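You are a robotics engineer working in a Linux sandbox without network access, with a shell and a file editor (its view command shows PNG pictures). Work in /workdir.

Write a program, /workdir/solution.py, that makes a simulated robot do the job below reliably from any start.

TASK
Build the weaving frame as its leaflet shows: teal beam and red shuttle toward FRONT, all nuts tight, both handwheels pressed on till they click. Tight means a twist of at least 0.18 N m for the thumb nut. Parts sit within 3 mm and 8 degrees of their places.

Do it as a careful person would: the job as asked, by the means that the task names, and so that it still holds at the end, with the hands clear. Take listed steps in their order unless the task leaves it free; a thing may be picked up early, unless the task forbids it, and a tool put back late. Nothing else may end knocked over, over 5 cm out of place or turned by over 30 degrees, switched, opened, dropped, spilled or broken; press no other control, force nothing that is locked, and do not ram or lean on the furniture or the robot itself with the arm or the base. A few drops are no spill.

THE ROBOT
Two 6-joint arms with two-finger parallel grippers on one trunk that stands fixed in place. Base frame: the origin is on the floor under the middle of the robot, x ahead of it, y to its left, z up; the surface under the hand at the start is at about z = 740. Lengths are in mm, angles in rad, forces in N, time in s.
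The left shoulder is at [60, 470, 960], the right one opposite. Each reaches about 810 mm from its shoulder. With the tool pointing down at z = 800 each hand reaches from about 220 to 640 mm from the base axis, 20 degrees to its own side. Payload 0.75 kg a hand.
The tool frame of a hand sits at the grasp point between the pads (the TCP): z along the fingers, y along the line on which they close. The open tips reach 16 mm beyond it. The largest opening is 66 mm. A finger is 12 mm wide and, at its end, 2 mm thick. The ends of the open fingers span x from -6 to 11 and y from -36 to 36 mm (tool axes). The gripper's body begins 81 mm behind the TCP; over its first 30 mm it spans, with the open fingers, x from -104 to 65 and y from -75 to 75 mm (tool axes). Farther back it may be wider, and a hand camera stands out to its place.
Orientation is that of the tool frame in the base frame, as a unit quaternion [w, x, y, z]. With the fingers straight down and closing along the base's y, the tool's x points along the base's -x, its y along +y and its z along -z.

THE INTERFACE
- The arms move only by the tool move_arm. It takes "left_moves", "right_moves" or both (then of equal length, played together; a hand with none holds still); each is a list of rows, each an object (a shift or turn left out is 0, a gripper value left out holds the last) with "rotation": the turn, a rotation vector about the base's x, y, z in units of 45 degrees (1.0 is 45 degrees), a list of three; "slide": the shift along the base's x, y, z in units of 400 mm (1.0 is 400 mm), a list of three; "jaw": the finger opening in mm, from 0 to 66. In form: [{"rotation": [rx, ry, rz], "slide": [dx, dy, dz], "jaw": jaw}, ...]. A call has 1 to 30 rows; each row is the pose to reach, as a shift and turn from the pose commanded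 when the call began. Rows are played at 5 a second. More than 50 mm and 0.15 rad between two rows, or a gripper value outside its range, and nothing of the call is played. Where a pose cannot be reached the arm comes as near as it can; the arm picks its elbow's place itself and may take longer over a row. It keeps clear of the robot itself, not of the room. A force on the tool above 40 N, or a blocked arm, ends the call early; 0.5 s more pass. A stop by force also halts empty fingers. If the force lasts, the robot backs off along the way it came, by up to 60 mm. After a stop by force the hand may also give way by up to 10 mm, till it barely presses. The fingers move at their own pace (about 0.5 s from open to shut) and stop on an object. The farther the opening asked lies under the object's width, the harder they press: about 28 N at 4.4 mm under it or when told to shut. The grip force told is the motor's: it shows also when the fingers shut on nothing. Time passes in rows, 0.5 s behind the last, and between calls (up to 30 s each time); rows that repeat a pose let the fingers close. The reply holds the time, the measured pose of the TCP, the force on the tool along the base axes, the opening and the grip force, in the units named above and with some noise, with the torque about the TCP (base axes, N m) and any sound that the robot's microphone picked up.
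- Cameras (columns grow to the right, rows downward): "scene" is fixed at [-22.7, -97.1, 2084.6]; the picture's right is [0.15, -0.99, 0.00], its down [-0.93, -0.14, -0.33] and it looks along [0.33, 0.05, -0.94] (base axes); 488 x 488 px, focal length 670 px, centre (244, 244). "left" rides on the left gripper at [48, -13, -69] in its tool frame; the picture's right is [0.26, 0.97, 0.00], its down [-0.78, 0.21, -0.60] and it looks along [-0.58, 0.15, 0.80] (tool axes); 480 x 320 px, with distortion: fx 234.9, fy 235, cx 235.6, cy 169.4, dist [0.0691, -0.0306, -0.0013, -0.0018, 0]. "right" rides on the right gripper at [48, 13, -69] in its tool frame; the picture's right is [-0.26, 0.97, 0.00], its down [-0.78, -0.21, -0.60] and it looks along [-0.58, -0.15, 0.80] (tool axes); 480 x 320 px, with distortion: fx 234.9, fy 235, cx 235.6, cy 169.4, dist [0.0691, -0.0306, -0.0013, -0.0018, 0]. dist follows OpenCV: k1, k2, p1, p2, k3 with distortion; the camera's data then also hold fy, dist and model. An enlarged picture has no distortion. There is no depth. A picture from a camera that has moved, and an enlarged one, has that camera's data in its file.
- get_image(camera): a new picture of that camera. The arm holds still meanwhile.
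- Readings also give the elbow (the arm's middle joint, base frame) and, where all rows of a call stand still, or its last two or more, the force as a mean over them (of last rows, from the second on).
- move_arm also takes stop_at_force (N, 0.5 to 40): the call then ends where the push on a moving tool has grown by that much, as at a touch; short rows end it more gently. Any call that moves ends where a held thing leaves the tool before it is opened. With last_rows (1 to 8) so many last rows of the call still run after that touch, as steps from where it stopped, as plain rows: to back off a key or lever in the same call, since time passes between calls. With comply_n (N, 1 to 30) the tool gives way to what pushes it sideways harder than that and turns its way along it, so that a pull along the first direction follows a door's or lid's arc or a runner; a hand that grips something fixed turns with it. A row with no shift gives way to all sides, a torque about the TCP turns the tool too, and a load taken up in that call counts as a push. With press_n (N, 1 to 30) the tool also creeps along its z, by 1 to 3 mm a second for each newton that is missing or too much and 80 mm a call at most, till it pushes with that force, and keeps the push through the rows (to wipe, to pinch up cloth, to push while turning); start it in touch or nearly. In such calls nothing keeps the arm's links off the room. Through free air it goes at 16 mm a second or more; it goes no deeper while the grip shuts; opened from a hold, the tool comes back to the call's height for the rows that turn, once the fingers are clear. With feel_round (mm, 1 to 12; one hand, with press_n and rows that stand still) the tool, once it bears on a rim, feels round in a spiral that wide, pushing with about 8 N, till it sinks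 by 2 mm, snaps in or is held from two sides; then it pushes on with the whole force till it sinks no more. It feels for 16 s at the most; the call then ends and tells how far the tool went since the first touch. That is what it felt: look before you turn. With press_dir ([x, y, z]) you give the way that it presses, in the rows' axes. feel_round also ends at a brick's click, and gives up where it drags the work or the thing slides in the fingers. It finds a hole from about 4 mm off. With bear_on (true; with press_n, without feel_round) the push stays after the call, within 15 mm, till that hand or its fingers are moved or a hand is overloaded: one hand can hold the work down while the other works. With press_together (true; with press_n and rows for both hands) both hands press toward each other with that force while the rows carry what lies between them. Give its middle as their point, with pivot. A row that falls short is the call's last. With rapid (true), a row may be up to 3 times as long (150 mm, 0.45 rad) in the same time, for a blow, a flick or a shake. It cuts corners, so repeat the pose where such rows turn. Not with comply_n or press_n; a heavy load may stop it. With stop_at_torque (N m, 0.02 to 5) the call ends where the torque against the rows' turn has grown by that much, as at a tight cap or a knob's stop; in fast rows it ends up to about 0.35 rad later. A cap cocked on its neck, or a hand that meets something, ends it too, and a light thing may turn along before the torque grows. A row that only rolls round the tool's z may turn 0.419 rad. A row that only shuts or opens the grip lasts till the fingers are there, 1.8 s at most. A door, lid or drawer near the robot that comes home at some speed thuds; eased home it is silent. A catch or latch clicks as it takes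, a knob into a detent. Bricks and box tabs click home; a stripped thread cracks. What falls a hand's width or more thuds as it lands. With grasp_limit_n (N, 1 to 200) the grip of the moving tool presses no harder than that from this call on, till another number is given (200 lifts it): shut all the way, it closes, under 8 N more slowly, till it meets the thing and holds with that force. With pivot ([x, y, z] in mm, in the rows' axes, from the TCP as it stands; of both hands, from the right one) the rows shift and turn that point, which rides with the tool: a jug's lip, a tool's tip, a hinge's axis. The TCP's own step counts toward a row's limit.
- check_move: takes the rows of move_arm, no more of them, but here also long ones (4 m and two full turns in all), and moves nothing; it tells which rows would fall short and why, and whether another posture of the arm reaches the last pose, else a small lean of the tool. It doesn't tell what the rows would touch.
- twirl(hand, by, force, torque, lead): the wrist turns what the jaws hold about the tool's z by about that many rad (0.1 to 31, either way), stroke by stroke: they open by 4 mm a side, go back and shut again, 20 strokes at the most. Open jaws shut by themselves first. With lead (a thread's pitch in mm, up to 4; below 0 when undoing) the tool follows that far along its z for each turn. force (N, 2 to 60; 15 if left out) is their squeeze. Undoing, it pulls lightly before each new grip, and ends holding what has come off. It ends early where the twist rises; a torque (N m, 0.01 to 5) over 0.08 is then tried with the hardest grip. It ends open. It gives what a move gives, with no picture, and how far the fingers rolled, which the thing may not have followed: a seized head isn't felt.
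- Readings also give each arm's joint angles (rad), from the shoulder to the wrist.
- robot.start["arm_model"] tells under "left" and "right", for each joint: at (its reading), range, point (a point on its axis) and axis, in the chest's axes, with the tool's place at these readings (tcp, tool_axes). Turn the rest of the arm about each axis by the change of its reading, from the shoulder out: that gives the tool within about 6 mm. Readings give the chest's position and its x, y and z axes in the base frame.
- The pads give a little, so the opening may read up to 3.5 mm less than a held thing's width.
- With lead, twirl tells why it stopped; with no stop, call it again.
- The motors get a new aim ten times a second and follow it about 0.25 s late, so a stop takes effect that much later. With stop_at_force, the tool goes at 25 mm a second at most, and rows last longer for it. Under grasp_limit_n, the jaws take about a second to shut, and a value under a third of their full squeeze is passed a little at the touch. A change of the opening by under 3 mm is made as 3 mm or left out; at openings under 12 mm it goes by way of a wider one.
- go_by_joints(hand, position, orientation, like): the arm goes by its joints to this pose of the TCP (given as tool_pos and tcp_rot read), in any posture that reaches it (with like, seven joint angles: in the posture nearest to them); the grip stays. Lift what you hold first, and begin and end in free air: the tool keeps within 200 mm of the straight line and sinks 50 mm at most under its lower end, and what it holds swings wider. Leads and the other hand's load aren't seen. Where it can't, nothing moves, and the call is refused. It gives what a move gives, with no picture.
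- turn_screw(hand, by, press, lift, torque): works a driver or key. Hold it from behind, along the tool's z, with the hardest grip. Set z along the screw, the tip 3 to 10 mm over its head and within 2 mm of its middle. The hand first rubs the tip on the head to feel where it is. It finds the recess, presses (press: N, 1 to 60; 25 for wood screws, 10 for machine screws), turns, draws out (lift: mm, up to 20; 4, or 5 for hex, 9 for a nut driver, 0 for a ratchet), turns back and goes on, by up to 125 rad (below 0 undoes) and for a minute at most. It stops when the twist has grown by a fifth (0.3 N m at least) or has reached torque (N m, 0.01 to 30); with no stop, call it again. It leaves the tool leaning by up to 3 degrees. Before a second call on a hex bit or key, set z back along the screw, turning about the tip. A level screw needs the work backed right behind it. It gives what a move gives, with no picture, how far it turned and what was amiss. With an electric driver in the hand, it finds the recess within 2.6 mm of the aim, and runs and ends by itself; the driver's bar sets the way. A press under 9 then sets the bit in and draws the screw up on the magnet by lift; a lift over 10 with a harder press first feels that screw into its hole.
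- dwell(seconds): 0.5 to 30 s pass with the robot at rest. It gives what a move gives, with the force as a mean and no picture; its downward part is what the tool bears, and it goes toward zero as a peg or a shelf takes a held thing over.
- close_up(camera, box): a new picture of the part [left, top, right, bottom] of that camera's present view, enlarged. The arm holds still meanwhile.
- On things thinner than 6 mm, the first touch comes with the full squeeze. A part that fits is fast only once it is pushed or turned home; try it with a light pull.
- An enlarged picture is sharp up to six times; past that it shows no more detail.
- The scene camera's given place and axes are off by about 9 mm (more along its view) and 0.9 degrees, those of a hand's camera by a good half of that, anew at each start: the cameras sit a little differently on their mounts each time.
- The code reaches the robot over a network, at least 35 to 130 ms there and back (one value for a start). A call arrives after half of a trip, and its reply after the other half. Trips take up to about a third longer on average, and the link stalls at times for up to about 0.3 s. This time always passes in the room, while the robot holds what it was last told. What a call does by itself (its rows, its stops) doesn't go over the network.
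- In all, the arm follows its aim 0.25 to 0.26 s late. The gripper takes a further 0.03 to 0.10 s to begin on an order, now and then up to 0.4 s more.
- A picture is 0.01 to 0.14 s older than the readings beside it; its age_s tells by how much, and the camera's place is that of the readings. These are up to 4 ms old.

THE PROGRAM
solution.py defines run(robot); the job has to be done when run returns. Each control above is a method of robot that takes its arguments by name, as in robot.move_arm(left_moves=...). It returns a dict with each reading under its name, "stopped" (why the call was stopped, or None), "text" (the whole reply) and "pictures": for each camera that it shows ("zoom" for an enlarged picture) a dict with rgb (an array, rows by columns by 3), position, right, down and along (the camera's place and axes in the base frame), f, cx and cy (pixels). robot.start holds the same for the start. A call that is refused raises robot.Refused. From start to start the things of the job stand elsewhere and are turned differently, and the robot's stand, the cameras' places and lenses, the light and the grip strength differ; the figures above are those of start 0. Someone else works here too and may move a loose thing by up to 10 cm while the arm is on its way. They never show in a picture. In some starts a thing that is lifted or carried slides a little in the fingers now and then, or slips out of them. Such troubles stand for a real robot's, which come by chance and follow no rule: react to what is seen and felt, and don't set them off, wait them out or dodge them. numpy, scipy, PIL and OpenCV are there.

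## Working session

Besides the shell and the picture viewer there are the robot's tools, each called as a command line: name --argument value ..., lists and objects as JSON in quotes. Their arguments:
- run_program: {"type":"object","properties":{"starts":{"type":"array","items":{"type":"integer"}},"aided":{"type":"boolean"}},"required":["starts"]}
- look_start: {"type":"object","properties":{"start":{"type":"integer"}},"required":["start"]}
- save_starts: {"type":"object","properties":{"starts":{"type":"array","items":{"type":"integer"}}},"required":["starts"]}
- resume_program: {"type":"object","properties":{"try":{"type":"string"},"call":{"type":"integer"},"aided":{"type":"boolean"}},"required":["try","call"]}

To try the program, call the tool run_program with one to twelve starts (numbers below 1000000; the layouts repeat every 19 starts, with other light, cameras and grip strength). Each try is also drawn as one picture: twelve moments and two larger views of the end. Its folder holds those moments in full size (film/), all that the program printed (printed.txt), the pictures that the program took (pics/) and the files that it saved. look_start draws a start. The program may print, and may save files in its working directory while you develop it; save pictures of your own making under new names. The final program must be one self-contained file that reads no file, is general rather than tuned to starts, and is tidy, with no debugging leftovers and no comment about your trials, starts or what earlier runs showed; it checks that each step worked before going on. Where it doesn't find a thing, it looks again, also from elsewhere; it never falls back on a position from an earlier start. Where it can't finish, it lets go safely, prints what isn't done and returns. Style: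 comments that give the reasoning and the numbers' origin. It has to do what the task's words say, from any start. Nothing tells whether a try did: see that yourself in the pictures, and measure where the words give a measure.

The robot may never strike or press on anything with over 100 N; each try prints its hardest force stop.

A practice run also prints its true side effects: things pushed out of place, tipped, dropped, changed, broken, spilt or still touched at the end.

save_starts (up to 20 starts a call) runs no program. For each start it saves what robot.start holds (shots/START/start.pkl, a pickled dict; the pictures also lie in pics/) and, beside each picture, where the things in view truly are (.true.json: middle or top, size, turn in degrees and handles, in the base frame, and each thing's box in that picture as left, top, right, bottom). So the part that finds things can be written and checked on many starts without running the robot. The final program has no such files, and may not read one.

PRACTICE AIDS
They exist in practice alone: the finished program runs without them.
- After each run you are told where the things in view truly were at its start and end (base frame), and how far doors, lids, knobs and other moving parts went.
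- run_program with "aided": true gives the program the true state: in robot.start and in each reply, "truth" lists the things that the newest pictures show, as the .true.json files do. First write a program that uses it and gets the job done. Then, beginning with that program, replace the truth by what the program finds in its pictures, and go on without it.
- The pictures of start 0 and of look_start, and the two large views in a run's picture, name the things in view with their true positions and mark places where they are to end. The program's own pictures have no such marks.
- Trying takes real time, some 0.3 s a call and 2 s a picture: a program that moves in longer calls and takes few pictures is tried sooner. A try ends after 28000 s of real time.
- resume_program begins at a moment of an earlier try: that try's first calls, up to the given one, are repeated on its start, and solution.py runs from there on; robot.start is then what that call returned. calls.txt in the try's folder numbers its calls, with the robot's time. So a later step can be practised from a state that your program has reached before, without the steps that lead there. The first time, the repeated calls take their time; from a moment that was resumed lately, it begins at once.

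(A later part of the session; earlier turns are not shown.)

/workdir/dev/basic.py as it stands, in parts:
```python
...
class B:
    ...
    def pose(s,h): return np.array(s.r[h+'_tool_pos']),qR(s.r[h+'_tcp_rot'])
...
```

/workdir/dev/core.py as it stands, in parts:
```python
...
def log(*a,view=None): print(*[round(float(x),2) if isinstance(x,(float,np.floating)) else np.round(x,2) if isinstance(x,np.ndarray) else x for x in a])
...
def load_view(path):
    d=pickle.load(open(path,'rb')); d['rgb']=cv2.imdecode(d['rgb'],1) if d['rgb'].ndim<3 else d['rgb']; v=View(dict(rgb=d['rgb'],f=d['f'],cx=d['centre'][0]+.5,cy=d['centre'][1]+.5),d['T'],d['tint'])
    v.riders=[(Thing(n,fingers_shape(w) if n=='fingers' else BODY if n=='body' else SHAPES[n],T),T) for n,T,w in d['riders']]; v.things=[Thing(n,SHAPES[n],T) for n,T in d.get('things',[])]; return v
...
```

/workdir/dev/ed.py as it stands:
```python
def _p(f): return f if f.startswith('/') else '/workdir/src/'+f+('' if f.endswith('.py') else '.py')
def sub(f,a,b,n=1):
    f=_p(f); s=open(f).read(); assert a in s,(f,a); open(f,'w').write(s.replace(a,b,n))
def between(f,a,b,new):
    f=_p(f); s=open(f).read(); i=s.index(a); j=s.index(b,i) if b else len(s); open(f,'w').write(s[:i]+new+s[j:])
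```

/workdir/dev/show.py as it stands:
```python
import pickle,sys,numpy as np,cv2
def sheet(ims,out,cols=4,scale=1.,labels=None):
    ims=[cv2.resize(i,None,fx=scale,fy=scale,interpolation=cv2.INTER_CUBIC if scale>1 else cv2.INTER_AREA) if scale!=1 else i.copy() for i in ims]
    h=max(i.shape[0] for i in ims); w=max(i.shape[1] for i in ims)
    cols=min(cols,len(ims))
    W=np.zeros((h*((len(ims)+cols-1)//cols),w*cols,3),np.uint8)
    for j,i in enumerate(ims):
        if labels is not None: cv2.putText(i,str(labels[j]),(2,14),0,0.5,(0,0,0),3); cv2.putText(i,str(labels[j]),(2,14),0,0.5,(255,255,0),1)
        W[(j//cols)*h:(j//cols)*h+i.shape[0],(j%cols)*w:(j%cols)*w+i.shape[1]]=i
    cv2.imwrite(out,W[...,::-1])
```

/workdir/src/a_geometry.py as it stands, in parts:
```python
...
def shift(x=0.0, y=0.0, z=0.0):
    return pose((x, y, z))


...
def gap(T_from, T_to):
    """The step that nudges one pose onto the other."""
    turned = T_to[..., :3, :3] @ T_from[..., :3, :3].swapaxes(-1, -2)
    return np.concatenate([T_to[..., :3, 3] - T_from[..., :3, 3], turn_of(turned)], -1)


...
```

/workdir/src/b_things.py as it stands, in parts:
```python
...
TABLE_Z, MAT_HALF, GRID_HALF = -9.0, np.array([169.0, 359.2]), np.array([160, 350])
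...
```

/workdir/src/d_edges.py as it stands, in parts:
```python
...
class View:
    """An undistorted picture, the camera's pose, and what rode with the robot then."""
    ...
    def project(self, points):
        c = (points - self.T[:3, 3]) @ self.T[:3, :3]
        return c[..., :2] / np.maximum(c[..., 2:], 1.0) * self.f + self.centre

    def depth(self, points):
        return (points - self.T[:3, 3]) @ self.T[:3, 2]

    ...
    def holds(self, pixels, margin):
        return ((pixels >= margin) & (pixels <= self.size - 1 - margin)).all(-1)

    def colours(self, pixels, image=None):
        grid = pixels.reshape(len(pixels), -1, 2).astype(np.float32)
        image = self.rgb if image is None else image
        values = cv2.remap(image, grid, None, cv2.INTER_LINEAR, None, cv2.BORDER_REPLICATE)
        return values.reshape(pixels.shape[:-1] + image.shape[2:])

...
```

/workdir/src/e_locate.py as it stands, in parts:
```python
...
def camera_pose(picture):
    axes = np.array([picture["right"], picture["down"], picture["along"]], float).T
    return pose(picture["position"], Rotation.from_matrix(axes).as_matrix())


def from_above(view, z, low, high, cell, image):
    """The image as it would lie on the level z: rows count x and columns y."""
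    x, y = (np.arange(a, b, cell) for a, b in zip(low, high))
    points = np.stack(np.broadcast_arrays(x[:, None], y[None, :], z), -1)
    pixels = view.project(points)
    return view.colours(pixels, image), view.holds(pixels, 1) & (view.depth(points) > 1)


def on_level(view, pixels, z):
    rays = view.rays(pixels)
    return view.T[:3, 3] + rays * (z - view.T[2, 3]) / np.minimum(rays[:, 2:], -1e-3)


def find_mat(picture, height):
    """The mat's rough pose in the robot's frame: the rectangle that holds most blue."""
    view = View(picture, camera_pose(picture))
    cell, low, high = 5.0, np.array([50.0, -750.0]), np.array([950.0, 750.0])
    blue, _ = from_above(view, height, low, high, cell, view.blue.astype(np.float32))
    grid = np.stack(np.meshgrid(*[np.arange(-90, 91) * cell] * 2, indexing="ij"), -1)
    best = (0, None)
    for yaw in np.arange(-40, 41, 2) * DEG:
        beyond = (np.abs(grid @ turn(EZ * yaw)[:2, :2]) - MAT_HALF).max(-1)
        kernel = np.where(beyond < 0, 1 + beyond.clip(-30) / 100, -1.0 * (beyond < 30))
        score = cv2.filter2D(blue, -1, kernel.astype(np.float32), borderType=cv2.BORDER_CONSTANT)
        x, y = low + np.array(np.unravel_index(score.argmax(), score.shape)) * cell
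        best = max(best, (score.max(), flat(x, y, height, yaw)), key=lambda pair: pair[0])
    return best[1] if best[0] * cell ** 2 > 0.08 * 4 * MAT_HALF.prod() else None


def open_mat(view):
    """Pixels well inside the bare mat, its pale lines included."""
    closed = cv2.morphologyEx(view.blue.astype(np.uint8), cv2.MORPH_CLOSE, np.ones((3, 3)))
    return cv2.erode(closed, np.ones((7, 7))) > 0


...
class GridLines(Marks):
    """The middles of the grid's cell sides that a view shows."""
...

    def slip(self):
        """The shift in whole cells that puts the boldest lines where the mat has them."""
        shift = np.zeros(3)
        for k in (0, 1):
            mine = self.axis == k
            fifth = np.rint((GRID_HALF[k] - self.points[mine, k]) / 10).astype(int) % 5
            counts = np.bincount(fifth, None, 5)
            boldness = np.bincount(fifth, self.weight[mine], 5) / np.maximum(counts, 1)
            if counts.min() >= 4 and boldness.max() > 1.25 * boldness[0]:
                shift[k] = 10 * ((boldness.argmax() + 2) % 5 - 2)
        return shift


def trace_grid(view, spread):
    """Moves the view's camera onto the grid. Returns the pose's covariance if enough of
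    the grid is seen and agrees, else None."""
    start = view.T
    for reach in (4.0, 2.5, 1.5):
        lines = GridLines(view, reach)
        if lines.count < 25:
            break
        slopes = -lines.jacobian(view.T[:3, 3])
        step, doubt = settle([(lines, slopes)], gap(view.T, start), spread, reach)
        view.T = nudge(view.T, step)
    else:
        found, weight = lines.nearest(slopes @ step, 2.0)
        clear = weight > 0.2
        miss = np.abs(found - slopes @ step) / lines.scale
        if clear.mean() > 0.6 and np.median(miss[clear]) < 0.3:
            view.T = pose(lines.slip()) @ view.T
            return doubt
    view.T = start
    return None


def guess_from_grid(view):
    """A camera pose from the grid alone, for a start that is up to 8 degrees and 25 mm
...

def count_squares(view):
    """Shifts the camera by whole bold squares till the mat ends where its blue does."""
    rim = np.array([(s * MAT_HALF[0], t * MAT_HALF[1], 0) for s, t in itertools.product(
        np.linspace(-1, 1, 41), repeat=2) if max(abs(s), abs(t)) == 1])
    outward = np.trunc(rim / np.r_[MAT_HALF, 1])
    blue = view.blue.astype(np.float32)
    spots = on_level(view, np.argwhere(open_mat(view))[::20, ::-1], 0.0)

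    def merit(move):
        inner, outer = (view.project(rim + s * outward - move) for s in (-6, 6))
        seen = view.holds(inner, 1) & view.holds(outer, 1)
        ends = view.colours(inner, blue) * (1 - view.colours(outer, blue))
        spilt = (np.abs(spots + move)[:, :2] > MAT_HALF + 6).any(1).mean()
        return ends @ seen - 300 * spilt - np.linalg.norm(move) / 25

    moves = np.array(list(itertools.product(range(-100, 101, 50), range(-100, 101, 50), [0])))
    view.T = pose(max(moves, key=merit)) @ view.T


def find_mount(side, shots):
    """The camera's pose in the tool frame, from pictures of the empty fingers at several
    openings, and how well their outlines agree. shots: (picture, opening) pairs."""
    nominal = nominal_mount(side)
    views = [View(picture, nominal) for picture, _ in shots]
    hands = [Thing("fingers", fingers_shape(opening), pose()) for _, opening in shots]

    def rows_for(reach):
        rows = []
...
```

```bash
cd /workdir/dev; cat > /tmp/x.py <<'E'
from ed import *
sub('e_locate','''def find_mat(picture, height):
    """The mat's rough pose in the robot's frame: the rectangle that holds most blue."""
    view = View(picture, camera_pose(picture))
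    cell, low, high = 5.0, np.array([50.0, -750.0]), np.array([950.0, 750.0])
    blue, _ = from_above(view, height, low, high, cell, view.blue.astype(np.float32))
''','''def find_mat(pictures, height):
    """The mat's rough pose in the robot's frame: the rectangle that holds most of what is
    blue in any of the scene camera's pictures."""
    cell, low, high, blue = 5.0, np.array([50.0, -750.0]), np.array([950.0, 750.0]), 0
    for picture in pictures:
        view = View(picture, camera_pose(picture))
        laid, seen = from_above(view, height, low, high, cell, view.blue.astype(np.float32))
        blue = np.maximum(blue, laid * seen)
''')
between('e_locate','''    def slip(self):''','''def trace_grid''','''    def boldness(self, axis):
        """How much bolder than the rest those lines are that would be the bold ones, were the
        camera 0 to 4 cells farther along an axis."""
        mine = self.axis == axis
        fifth = np.rint((GRID_HALF[axis] - self.points[mine, axis]) / 10).astype(int) % 5
        counts = np.bincount(fifth, None, 5)
        means = np.bincount(fifth, self.weight[mine], 5) / np.maximum(counts, 1)
        return (means / means.mean() - 1) * (counts.min() >= 4)


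''')
sub('e_locate','''            view.T = pose(lines.slip()) @ view.T
''','')
between('e_locate','def count_squares','def find_mount','''def count_cells(view, expected, spread):
    """The fine lines leave open by how many cells a camera is off. Takes the count that puts
    the bold lines right and ends the mat where its blue ends, and that is not too far from the
    place expected, with that covariance."""
    rim = np.array([(s * MAT_HALF[0], t * MAT_HALF[1], 0) for s, t in itertools.product(
        np.linspace(-1, 1, 61), repeat=2) if max(abs(s), abs(t)) == 1])
    outward = np.trunc(rim / np.r_[MAT_HALF, 1])
    blue, lines = view.blue.astype(np.float32), GridLines(view, 1.5)
    spots = on_level(view, np.argwhere(open_mat(view))[::20, ::-1], 0.0)
    bold = [lines.boldness(axis) for axis in (0, 1)]

    def merit(cells):
        move = np.r_[cells, 0] * 10.0
        inner, outer = (view.project(rim + s * outward - move) for s in (-4, 5))
        seen = view.holds(inner, 1) & view.holds(outer, 1)
        ends = view.colours(inner, blue) * (1 - view.colours(outer, blue))
        spilt = (np.abs(spots + move)[:, :2] > MAT_HALF + 5).any(1).mean()
        off = gap(expected, pose(move) @ view.T)
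        return (ends @ seen - 300 * spilt + 30 * (bold[0][cells[0] % 5] + bold[1][cells[1] % 5])
                - 3 * np.sqrt(off @ np.linalg.solve(spread, off)))

    _LOG2['merit'] = merit  #TMP
    cells = max(itertools.product(range(-10, 11), repeat=2), key=merit)
    view.T = shift(*np.multiply(cells, 10.0)) @ view.T


''')
E
PYTHONPATH=. python /tmp/x.py
cat > t84.py <<'E'
from core import *
_LOG2={}
import core; core._LOG2=_LOG2
for d in sorted(glob.glob('../runs/049*')+glob.glob('../runs/057*')):
    L=[l for l in open(d+'/log.txt') if ' look ' in l]
    for side in ('left','right'):
        ls=[l for l in L if f'look {side}' in l][:2]
        for k,l in enumerate(ls):
            n=int(l.split('#')[1].split()[0]); 
            if not os.path.exists(f'{d}/views/{n:03d}.pkl'): continue
            v=load_view(f'{d}/views/{n:03d}.pkl')
            if trace_grid(v,np.diag([10.**2]*3+[.05**2]*3)) is None: print(d[-11:],side,k,'no grid'); continue
            T=v.T; t0=time.time()
            count_cells(v,T,np.diag([1e6]*6)); dt=time.time()-t0; res=(v.T-T)[:2,3]; v.T=T
            m=_LOG2['merit']; M=sorted(((m(c),c) for c in itertools.product(range(-10,11),repeat=2)),reverse=True)
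            ln=GridLines(v,1.5)
            print(d[-11:],side,k,res,[(round(a),c) for a,c in M[:3]],ln.boldness(0).round(2),ln.boldness(1).round(2),round(dt,2))
E
python t84.py
```

```text
049_start38 left 0 [0. 0.] [(130, (0, 0)), (110, (5, 0)), (98, (10, 0))] [ 1.19 -0.26 -0.34 -0.3  -0.29] [ 1.14 -0.52 -0.42 -0.09 -0.1 ] 0.09
049_start38 left 1 [0. 0.] [(123, (0, 0)), (95, (5, 0)), (85, (10, 0))] [ 1.16 -0.21 -0.31 -0.33 -0.31] [ 0.96 -0.43 -0.26 -0.11 -0.16] 0.09
049_start38 right 0 [0. 0.] [(123, (0, 0)), (103, (5, 0)), (88, (10, 0))] [ 1.05 -0.22 -0.23 -0.29 -0.32] [ 0.71 -0.41 -0.26 -0.09  0.04] 0.08
049_start38 right 1 [0. 0.] [(128, (0, 0)), (97, (5, 0)), (93, (0, 10))] [ 1.07 -0.25 -0.24 -0.29 -0.29] [ 1.34 -0.36 -0.49 -0.31 -0.19] 0.09
049_start39 left 0 [0. 0.] [(132, (0, 0)), (101, (5, 0)), (85, (10, 0))] [ 1.19 -0.25 -0.28 -0.29 -0.37] [ 1.   -0.45 -0.36 -0.11 -0.08] 0.08
049_start39 left 1 [0. 0.] [(121, (0, 0)), (88, (5, 0)), (87, (0, -10))] [ 1.2  -0.26 -0.29 -0.36 -0.29] [ 0.99 -0.37 -0.31 -0.11 -0.2 ] 0.09
049_start39 right 0 [0. 0.] [(128, (0, 0)), (111, (5, 0)), (97, (10, 0))] [ 1.09 -0.26 -0.31 -0.32 -0.21] [ 0.88 -0.37 -0.24 -0.23 -0.04] 0.08
049_start39 right 1 [0. 0.] [(117, (0, 0)), (100, (5, 0)), (90, (10, 0))] [ 1.13 -0.26 -0.22 -0.41 -0.25] [ 1.3  -0.26 -0.39 -0.41 -0.24] 0.09
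049_start40 left 0 [0. 0.] [(115, (0, 0)), (94, (5, 0)), (74, (10, 0))] [ 1.   -0.25 -0.23 -0.27 -0.26] [ 0.73 -0.25 -0.28 -0.1  -0.1 ] 0.08
049_start40 left 1 [0. 0.] [(98, (0, 0)), (74, (5, 0)), (66, (0, -10))] [ 1.   -0.29 -0.24 -0.15 -0.32] [ 0.62 -0.19 -0.2  -0.06 -0.18] 0.09
049_start40 right 0 [0. 0.] [(139, (0, 0)), (116, (5, 0)), (105, (10, 0))] [ 1.24 -0.26 -0.31 -0.43 -0.24] [ 0.92 -0.4  -0.29 -0.17 -0.06] 0.08
049_start40 right 1 [0. 0.] [(126, (0, 0)), (101, (5, 0)), (90, (0, 5))] [ 1.13 -0.27 -0.27 -0.35 -0.24] [ 1.29 -0.36 -0.39 -0.38 -0.16] 0.09
049_start41 left 0 [0. 0.] [(129, (0, 0)), (102, (5, 0)), (89, (10, 0))] [ 1.11 -0.31 -0.3  -0.23 -0.28] [ 0.88 -0.41 -0.22 -0.08 -0.17] 0.09
049_start41 left 1 [0. 0.] [(120, (0, 0)), (95, (5, 0)), (78, (10, 0))] [ 1.2  -0.24 -0.32 -0.36 -0.27] [ 0.88 -0.46 -0.19 -0.05 -0.18] 0.09
049_start41 right 0 [0. 0.] [(140, (0, 0)), (109, (5, 0)), (92, (10, 0))] [ 1.05 -0.14 -0.27 -0.38 -0.26] [ 0.94 -0.32 -0.34 -0.21 -0.08] 0.09
049_start41 right 1 [0. 0.] [(124, (0, 0)), (95, (5, 0)), (87, (0, 5))] [ 1.02 -0.25 -0.24 -0.32 -0.21] [ 1.25 -0.39 -0.45 -0.23 -0.18] 0.09
049_start42 left 0 [0. 0.] [(127, (0, 0)), (106, (5, 0)), (91, (10, 0))] [ 1.14 -0.29 -0.22 -0.37 -0.26] [ 1.05 -0.48 -0.44 -0.08 -0.05] 0.08
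049_start42 left 1 [0. 0.] [(109, (0, 0)), (85, (5, 0)), (75, (0, -5))] [ 1.26 -0.28 -0.31 -0.34 -0.32] [ 0.75 -0.39 -0.17 -0.01 -0.18] 0.09
049_start42 right 0 [0. 0.] [(124, (0, 0)), (99, (5, 0)), (81, (10, 0))] [ 1.1  -0.29 -0.19 -0.41 -0.22] [ 0.72 -0.42 -0.12 -0.08 -0.1 ] 0.08
049_start42 right 1 [0. 0.] [(122, (0, 0)), (100, (5, 0)), (95, (0, 10))] [ 1.16 -0.27 -0.27 -0.37 -0.26] [ 1.39 -0.35 -0.48 -0.39 -0.18] 0.09
049_start43 left 0 [0. 0.] [(138, (0, 0)), (102, (5, 0)), (88, (0, -5))] [ 1.17 -0.28 -0.31 -0.36 -0.23] [ 1.12 -0.57 -0.36 -0.1  -0.09] 0.08
049_start43 left 1 [0. 0.] [(129, (0, 0)), (88, (5, 0)), (86, (0, -5))] [ 1.21 -0.23 -0.32 -0.36 -0.3 ] [ 0.84 -0.41 -0.25 -0.09 -0.1 ] 0.09
049_start43 right 0 [0. 0.] [(130, (0, 0)), (103, (5, 0)), (87, (10, 0))] [ 0.85 -0.26 -0.22 -0.41  0.03] [ 0.87 -0.42 -0.25 -0.12 -0.08] 0.08
049_start43 right 1 [0. 0.] [(118, (0, 0)), (85, (5, 0)), (78, (0, 10))] [ 0.74 -0.27 -0.3  -0.36  0.19] [ 1.15 -0.25 -0.4  -0.2  -0.29] 0.09
049_start45 left 0 [0. 0.] [(129, (0, 0)), (99, (5, 0)), (85, (10, 0))] [ 1.11 -0.23 -0.3  -0.35 -0.23] [ 0.96 -0.54 -0.31  0.01 -0.12] 0.08
049_start45 left 1 [0. 0.] [(128, (0, 0)), (87, (5, 0)), (83, (0, -5))] [ 1.13 -0.25 -0.28 -0.3  -0.29] [ 0.85 -0.47 -0.25 -0.02 -0.11] 0.09
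049_start45 right 0 [0. 0.] [(132, (0, 0)), (105, (5, 0)), (91, (10, 0))] [ 1.12 -0.32 -0.28 -0.27 -0.25] [ 0.65 -0.27 -0.21 -0.1  -0.06] 0.07
049_start45 right 1 [0. 0.] [(118, (0, 0)), (91, (5, 0)), (82, (0, 5))] [ 1.07 -0.31 -0.19 -0.31 -0.26] [ 1.03 -0.16 -0.34 -0.29 -0.25] 0.09
049_start47 left 0 [0. 0.] [(148, (0, 0)), (118, (5, 0)), (97, (10, 0))] [ 1.21 -0.31 -0.27 -0.37 -0.26] [ 1.17 -0.56 -0.42 -0.05 -0.14] 0.08
049_start47 left 1 [0. 0.] [(125, (0, 0)), (101, (5, 0)), (85, (10, 0))] [ 1.2  -0.3  -0.28 -0.33 -0.29] [ 1.02 -0.4  -0.3  -0.09 -0.24] 0.09
049_start47 right 0 [0. 0.] [(142, (0, 0)), (112, (5, 0)), (99, (10, 0))] [ 1.15 -0.33 -0.28 -0.29 -0.24] [ 0.99 -0.28 -0.24 -0.27 -0.2 ] 0.08
049_start47 right 1 [0. 0.] [(118, (0, 0)), (101, (5, 0)), (89, (10, 0))] [ 1.19 -0.3  -0.35 -0.3  -0.24] [ 1.27 -0.25 -0.39 -0.38 -0.25] 0.09
049_start48 left 0 [0. 0.] [(133, (0, 0)), (102, (5, 0)), (86, (10, 0))] [ 1.19 -0.22 -0.32 -0.36 -0.3 ] [ 1.   -0.5  -0.34 -0.07 -0.1 ] 0.08
049_start48 left 1 [0. 0.] [(118, (0, 0)), (87, (5, 0)), (78, (0, -5))] [ 1.3  -0.28 -0.31 -0.37 -0.34] [ 0.67 -0.35 -0.27 -0.09  0.04] 0.09
049_start48 right 0 [0. 0.] [(133, (0, 0)), (104, (5, 0)), (88, (10, 0))] [ 1.04 -0.2  -0.22 -0.39 -0.23] [ 0.76 -0.36 -0.2  -0.13 -0.07] 0.08
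049_start48 right 1 [0. 0.] [(126, (0, 0)), (94, (5, 0)), (92, (0, 5))] [ 1.11 -0.3  -0.3  -0.25 -0.26] [ 1.25 -0.33 -0.38 -0.33 -0.21] 0.09
049_start51 left 0 [0. 0.] [(137, (0, 0)), (110, (5, 0)), (87, (10, 0))] [ 1.17 -0.26 -0.3  -0.35 -0.26] [ 1.05 -0.46 -0.41 -0.03 -0.15] 0.08
049_start51 left 1 [0. 0.] [(122, (0, 0)), (89, (5, 0)), (76, (0, -5))] [ 1.16 -0.23 -0.25 -0.38 -0.29] [ 0.77 -0.33 -0.28  0.04 -0.2 ] 0.09
049_start51 right 0 [0. 0.] [(129, (0, 0)), (102, (5, 0)), (84, (10, 0))] [ 1.13 -0.3  -0.27 -0.31 -0.26] [ 0.73 -0.42 -0.35 -0.    0.04] 0.07
049_start51 right 1 [0. 0.] [(119, (0, 0)), (96, (5, 0)), (89, (0, 5))] [ 1.09 -0.25 -0.29 -0.32 -0.22] [ 1.37 -0.37 -0.45 -0.35 -0.2 ] 0.09
049_start53 left 0 no grid
049_start53 left 1 [0. 0.] [(123, (0, 0)), (107, (5, 0)), (83, (1, 0))] [ 1.03 -0.18 -0.31 -0.38 -0.16] [ 1.08 -0.38 -0.52 -0.09 -0.09] 0.08
049_start53 right 0 [0. 0.] [(127, (0, 0)), (100, (5, 0)), (81, (10, 0))] [ 0.97 -0.25 -0.21 -0.2  -0.31] [ 0.89 -0.36 -0.27 -0.19 -0.08] 0.08
049_start53 right 1 [0. 0.] [(115, (0, 0)), (89, (5, 0)), (88, (0, 10))] [ 1.05 -0.26 -0.25 -0.32 -0.23] [ 1.24 -0.32 -0.42 -0.31 -0.2 ] 0.09
049_start56 left 0 [0. 0.] [(128, (0, 0)), (102, (5, 0)), (81, (10, 0))] [ 1.12 -0.23 -0.27 -0.34 -0.27] [ 0.97 -0.43 -0.37 -0.04 -0.13] 0.08
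049_start56 left 1 [0. 0.] [(113, (0, 0)), (85, (5, 0)), (73, (0, -10))] [ 1.13 -0.23 -0.23 -0.38 -0.29] [ 0.71 -0.26 -0.26 -0.03 -0.15] 0.09
049_start56 right 0 [0. 0.] [(132, (0, 0)), (108, (5, 0)), (93, (10, 0))] [ 1.1  -0.25 -0.22 -0.38 -0.25] [ 0.79 -0.4  -0.24 -0.11 -0.04] 0.08
049_start56 right 1 [0. 0.] [(125, (0, 0)), (98, (5, 0)), (86, (0, 5))] [ 1.03 -0.28 -0.19 -0.33 -0.23] [ 1.2  -0.35 -0.41 -0.29 -0.16] 0.09
057_start61 left 0 [0. 0.] [(136, (0, 0)), (104, (5, 0)), (92, (10, 0))] [ 1.1  -0.26 -0.32 -0.28 -0.24] [ 1.01 -0.51 -0.34 -0.1  -0.07] 0.08
057_start61 left 1 [0. 0.] [(122, (0, 0)), (84, (5, 0)), (81, (0, -10))] [ 1.14 -0.29 -0.27 -0.3  -0.28] [ 0.7  -0.44 -0.24  0.08 -0.11] 0.09
057_start61 right 0 [0. 0.] [(146, (0, 0)), (108, (5, 0)), (92, (10, 0))] [ 1.04 -0.22 -0.23 -0.41 -0.18] [ 0.92 -0.34 -0.25 -0.2  -0.13] 0.07
057_start61 right 1 [0. 0.] [(123, (0, 0)), (93, (5, 0)), (87, (0, 10))] [ 1.05 -0.24 -0.24 -0.34 -0.23] [ 1.18 -0.31 -0.37 -0.35 -0.14] 0.09
057_start62 left 0 no grid
057_start62 left 1 no grid
057_start63 left 0 [0. 0.] [(149, (0, 0)), (113, (5, 0)), (90, (10, 0))] [ 1.16 -0.24 -0.26 -0.36 -0.3 ] [ 0.99 -0.46 -0.32 -0.04 -0.17] 0.09
057_start63 left 1 [0. 0.] [(124, (0, 0)), (89, (5, 0)), (83, (0, -10))] [ 1.25 -0.26 -0.32 -0.35 -0.32] [ 0.75 -0.42 -0.26  0.03 -0.1 ] 0.09
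057_start63 right 0 [0. 0.] [(130, (0, 0)), (105, (5, 0)), (90, (10, 0))] [ 1.1  -0.2  -0.28 -0.39 -0.23] [ 0.68 -0.28 -0.26 -0.1  -0.04] 0.07
057_start63 right 1 [0. 0.] [(118, (0, 0)), (89, (5, 0)), (85, (0, 10))] [ 1.02 -0.25 -0.26 -0.28 -0.22] [ 1.17 -0.31 -0.45 -0.27 -0.14] 0.09
057_start65 left 0 [0. 0.] [(125, (0, 0)), (107, (5, 0)), (91, (10, 0))] [ 1.09 -0.3  -0.19 -0.33 -0.27] [ 1.05 -0.42 -0.29 -0.18 -0.16] 0.08
057_start65 left 1 [0. 0.] [(109, (0, 0)), (89, (5, 0)), (77, (0, -5))] [ 1.19 -0.23 -0.28 -0.38 -0.29] [ 0.9  -0.45 -0.19 -0.11 -0.15] 0.09
057_start65 right 0 [0. 0.] [(138, (0, 0)), (109, (5, 0)), (92, (10, 0))] [ 1.17 -0.16 -0.3  -0.36 -0.36] [ 0.87 -0.41 -0.23 -0.14 -0.09] 0.07
057_start65 right 1 [0. 0.] [(120, (0, 0)), (93, (5, 0)), (92, (0, 10))] [ 1.1  -0.26 -0.24 -0.32 -0.28] [ 1.31 -0.32 -0.48 -0.36 -0.16] 0.09
057_start66 left 0 [0. 0.] [(146, (0, 0)), (123, (5, 0)), (101, (10, 0))] [ 1.23 -0.29 -0.33 -0.33 -0.28] [ 1.29 -0.58 -0.49 -0.18 -0.04] 0.08
057_start66 left 1 [0. 0.] [(131, (0, 0)), (106, (5, 0)), (90, (10, 0))] [ 1.22 -0.3  -0.31 -0.33 -0.28] [ 0.95 -0.32 -0.28 -0.12 -0.23] 0.1
057_start66 right 0 [0. 0.] [(149, (0, 0)), (112, (5, 0)), (94, (10, 0))] [ 1.07 -0.19 -0.25 -0.42 -0.21] [ 1.08 -0.26 -0.2  -0.34 -0.28] 0.08
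057_start66 right 1 [0. 0.] [(118, (0, 0)), (94, (5, 0)), (81, (0, 10))] [ 1.02 -0.25 -0.22 -0.28 -0.26] [ 1.11 -0.26 -0.28 -0.33 -0.25] 0.09
057_start67 left 0 [0. 0.] [(128, (0, 0)), (99, (5, 0)), (85, (10, 0))] [ 1.16 -0.24 -0.26 -0.38 -0.28] [ 0.89 -0.41 -0.28 -0.08 -0.12] 0.08
057_start67 left 1 [0. 0.] [(104, (0, 0)), (78, (5, 0)), (71, (0, -5))] [ 1.17 -0.28 -0.28 -0.34 -0.28] [ 0.75 -0.29 -0.27 -0.05 -0.14] 0.09
057_start67 right 0 [0. 0.] [(124, (0, 0)), (107, (5, 0)), (104, (10, 0))] [ 1.15 -0.25 -0.28 -0.33 -0.29] [ 1.02 -0.29 -0.25 -0.22 -0.26] 0.07
057_start67 right 1 [0. 0.] [(99, (0, 0)), (83, (5, 0)), (80, (0, 5))] [ 1.11 -0.26 -0.29 -0.3  -0.25] [ 1.13 -0.16 -0.38 -0.35 -0.23] 0.08
057_start68 left 0 [0. 0.] [(128, (0, 0)), (98, (5, 0)), (78, (10, 0))] [ 0.95 -0.26 -0.12 -0.23 -0.34] [ 0.88 -0.41 -0.31 -0.09 -0.07] 0.08
057_start68 left 1 no grid
057_start68 right 0 [0. 0.] [(146, (0, 0)), (107, (5, 0)), (89, (10, 0))] [ 1.14 -0.25 -0.23 -0.34 -0.31] [ 0.85 -0.29 -0.28 -0.21 -0.08] 0.08
057_start68 right 1 [0. 0.] [(123, (0, 0)), (97, (5, 0)), (88, (0, 5))] [ 1.07 -0.26 -0.24 -0.28 -0.29] [ 1.3  -0.3  -0.46 -0.37 -0.17] 0.09
057_start69 left 0 [0. 0.] [(130, (0, 0)), (107, (5, 0)), (87, (10, 0))] [ 1.14 -0.22 -0.36 -0.23 -0.32] [ 1.01 -0.48 -0.38 -0.08 -0.07] 0.08
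057_start69 left 1 no grid
057_start69 right 0 [0. 0.] [(132, (0, 0)), (106, (5, 0)), (90, (10, 0))] [ 1.09 -0.21 -0.2  -0.37 -0.3 ] [ 0.8  -0.39 -0.22 -0.13 -0.07] 0.08
057_start69 right 1 [0. 0.] [(123, (0, 0)), (92, (5, 0)), (86, (0, 10))] [ 1.03 -0.27 -0.26 -0.28 -0.22] [ 1.17 -0.33 -0.3  -0.34 -0.19] 0.09
057_start71 left 0 [0. 0.] [(142, (0, 0)), (105, (5, 0)), (87, (0, -5))] [ 1.12 -0.23 -0.25 -0.35 -0.29] [ 1.06 -0.49 -0.36 -0.05 -0.17] 0.09
057_start71 left 1 [0. 0.] [(118, (0, 0)), (84, (0, -5)), (81, (0, -10))] [ 1.09 -0.23 -0.28 -0.36 -0.22] [ 0.79 -0.28 -0.25 -0.05 -0.21] 0.09
057_start71 right 0 [0. 0.] [(138, (0, 0)), (103, (5, 0)), (83, (2, 0))] [ 0.9  -0.24 -0.19 -0.38 -0.09] [ 0.91 -0.41 -0.28 -0.14 -0.08] 0.08
057_start71 right 1 no grid
057_start73 left 0 [0. 0.] [(146, (0, 0)), (114, (5, 0)), (99, (10, 0))] [ 1.08 -0.28 -0.27 -0.24 -0.28] [ 1.13 -0.49 -0.36 -0.12 -0.16] 0.08
057_start73 left 1 [0. 0.] [(112, (0, 0)), (83, (5, 0)), (77, (0, -5))] [ 1.2  -0.25 -0.35 -0.34 -0.25] [ 0.81 -0.38 -0.19 -0.03 -0.21] 0.09
057_start73 right 0 [0. 0.] [(149, (0, 0)), (119, (5, 0)), (109, (10, 0))] [ 1.24 -0.26 -0.32 -0.35 -0.31] [ 1.01 -0.32 -0.27 -0.29 -0.13] 0.07
057_start73 right 1 [0. 0.] [(127, (0, 0)), (98, (5, 0)), (91, (0, 5))] [ 1.1  -0.25 -0.24 -0.34 -0.28] [ 1.27 -0.35 -0.43 -0.34 -0.16] 0.09
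057_start74 left 0 [0. 0.] [(136, (0, 0)), (106, (5, 0)), (94, (10, 0))] [ 1.11 -0.31 -0.23 -0.33 -0.25] [ 1.07 -0.49 -0.35 -0.09 -0.14] 0.08
057_start74 left 1 [0. 0.] [(125, (0, 0)), (88, (5, 0)), (79, (0, -10))] [ 1.17 -0.26 -0.3  -0.32 -0.3 ] [ 0.8  -0.4  -0.3   0.1  -0.19] 0.09
057_start74 right 0 [0. 0.] [(129, (0, 0)), (104, (5, 0)), (88, (10, 0))] [ 1.07 -0.37 -0.2  -0.29 -0.22] [ 0.74 -0.4  -0.13 -0.17 -0.04] 0.08
057_start74 right 1 [0. 0.] [(126, (0, 0)), (98, (5, 0)), (91, (0, 5))] [ 1.11 -0.32 -0.31 -0.32 -0.16] [ 1.27 -0.37 -0.35 -0.37 -0.17] 0.09
057_start75 left 0 [0. 0.] [(129, (0, 0)), (101, (5, 0)), (81, (10, 0))] [ 1.13 -0.3  -0.27 -0.32 -0.25] [ 0.96 -0.42 -0.35 -0.07 -0.12] 0.09
057_start75 left 1 [0. 0.] [(113, (0, 0)), (85, (5, 0)), (74, (0, -10))] [ 1.18 -0.24 -0.32 -0.35 -0.28] [ 0.78 -0.31 -0.27 -0.02 -0.18] 0.09
057_start75 right 0 [0. 0.] [(132, (0, 0)), (107, (5, 0)), (91, (10, 0))] [ 1.13 -0.29 -0.22 -0.4  -0.23] [ 0.74 -0.38 -0.28 -0.07 -0.01] 0.08
057_start75 right 1 [0. 0.] [(125, (0, 0)), (95, (5, 0)), (91, (0, 10))] [ 1.12 -0.31 -0.25 -0.32 -0.24] [ 1.23 -0.35 -0.31 -0.4  -0.17] 0.08
```

```bash
cd /workdir/dev; cat > t85.py <<'E'
from core import *
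_LOG2={}
import core; core._LOG2=_LOG2
ims=[]
for n in (9,10,11,12,13,14):
    v=load_view(f'../runs/057_start71/views/{n:03d}.pkl'); T0=v.T
    im=cv2.resize(np.clip(v.rgb,0,255).astype(np.uint8),None,fx=1.3,fy=1.3)
    c=np.array([(a*169,b*359,0) for a,b in((1,1),(1,-1),(-1,-1),(-1,1),(1,1))])
    pts=np.concatenate([np.linspace(a,b,200) for a,b in zip(c,c[1:])]); pts=pts[v.depth(pts)>20]
    for u in v.project(pts): cv2.circle(im,tuple(int(x*1.3) for x in np.clip(u,-9e3,9e3)),1,(255,0,0),-1)
    ims.append(im)
    v.T=guess_from_grid(v); ok=trace_grid(v,np.diag([10.**2]*3+[.05**2]*3)) is not None
    T=v.T; count_cells(v,T0,np.diag([30.**2]*3+[1]*3)); ln=GridLines(v,1.5)
    print(n,ok,gap(T0,T)*[1,1,1,1e3,1e3,1e3],(v.T-T)[:2,3],ln.boldness(0).round(2),ln.boldness(1).round(2))
cv2.imwrite('/workdir/pics/a.png',np.concatenate([np.concatenate(ims[k:k+2],1) for k in (0,2,4)])[...,::-1])
E
python t85.py
```

```text
9 True [-0.02827187 -0.14058443 -0.07886958  0.43154973 -0.16870779  0.11593261] [0. 0.] [ 0.9  -0.24 -0.19 -0.38 -0.1 ] [ 0.91 -0.41 -0.28 -0.14 -0.08]
10 True [ 3.41023269 -1.57478842  0.00316297 -0.00632585 -0.98018859  0.51610445] [0. 0.] [ 0.97 -0.28 -0.27 -0.32 -0.09] [ 1.18 -0.37 -0.25 -0.32 -0.23]
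11 True [-1.10758218  1.82475518 -0.70042259 -7.76407134 -4.40413022  0.39982499] [  0. -30.] [ 1.25 -0.24 -0.33 -0.39 -0.29] [ 0.13 -0.47  0.    0.48 -0.14]
12 True [-13.1671046   18.46730593  -2.2201913    4.01742988  13.57790996  -0.93622128] [  0. -80.] [ 1.13 -0.37 -0.2  -0.4  -0.16] [ 0.19 -0.69  0.01  0.51 -0.03]
13 True [ 6.31567117 -1.88394038 -1.08468607  7.56141819 -1.37992141  0.58755113] [  0. -50.] [ 1.1  -0.23 -0.22 -0.5  -0.15] [ 1.01 -0.44 -0.54 -0.04  0.01]
14 True [ 15.1861058  -25.04068472   0.43078685 -29.48074195  53.35278969  -6.37983676] [0. 0.] [ 1.   -0.37 -0.31 -0.45  0.13] [ 1.36 -0.57 -0.54 -0.19 -0.06]
```

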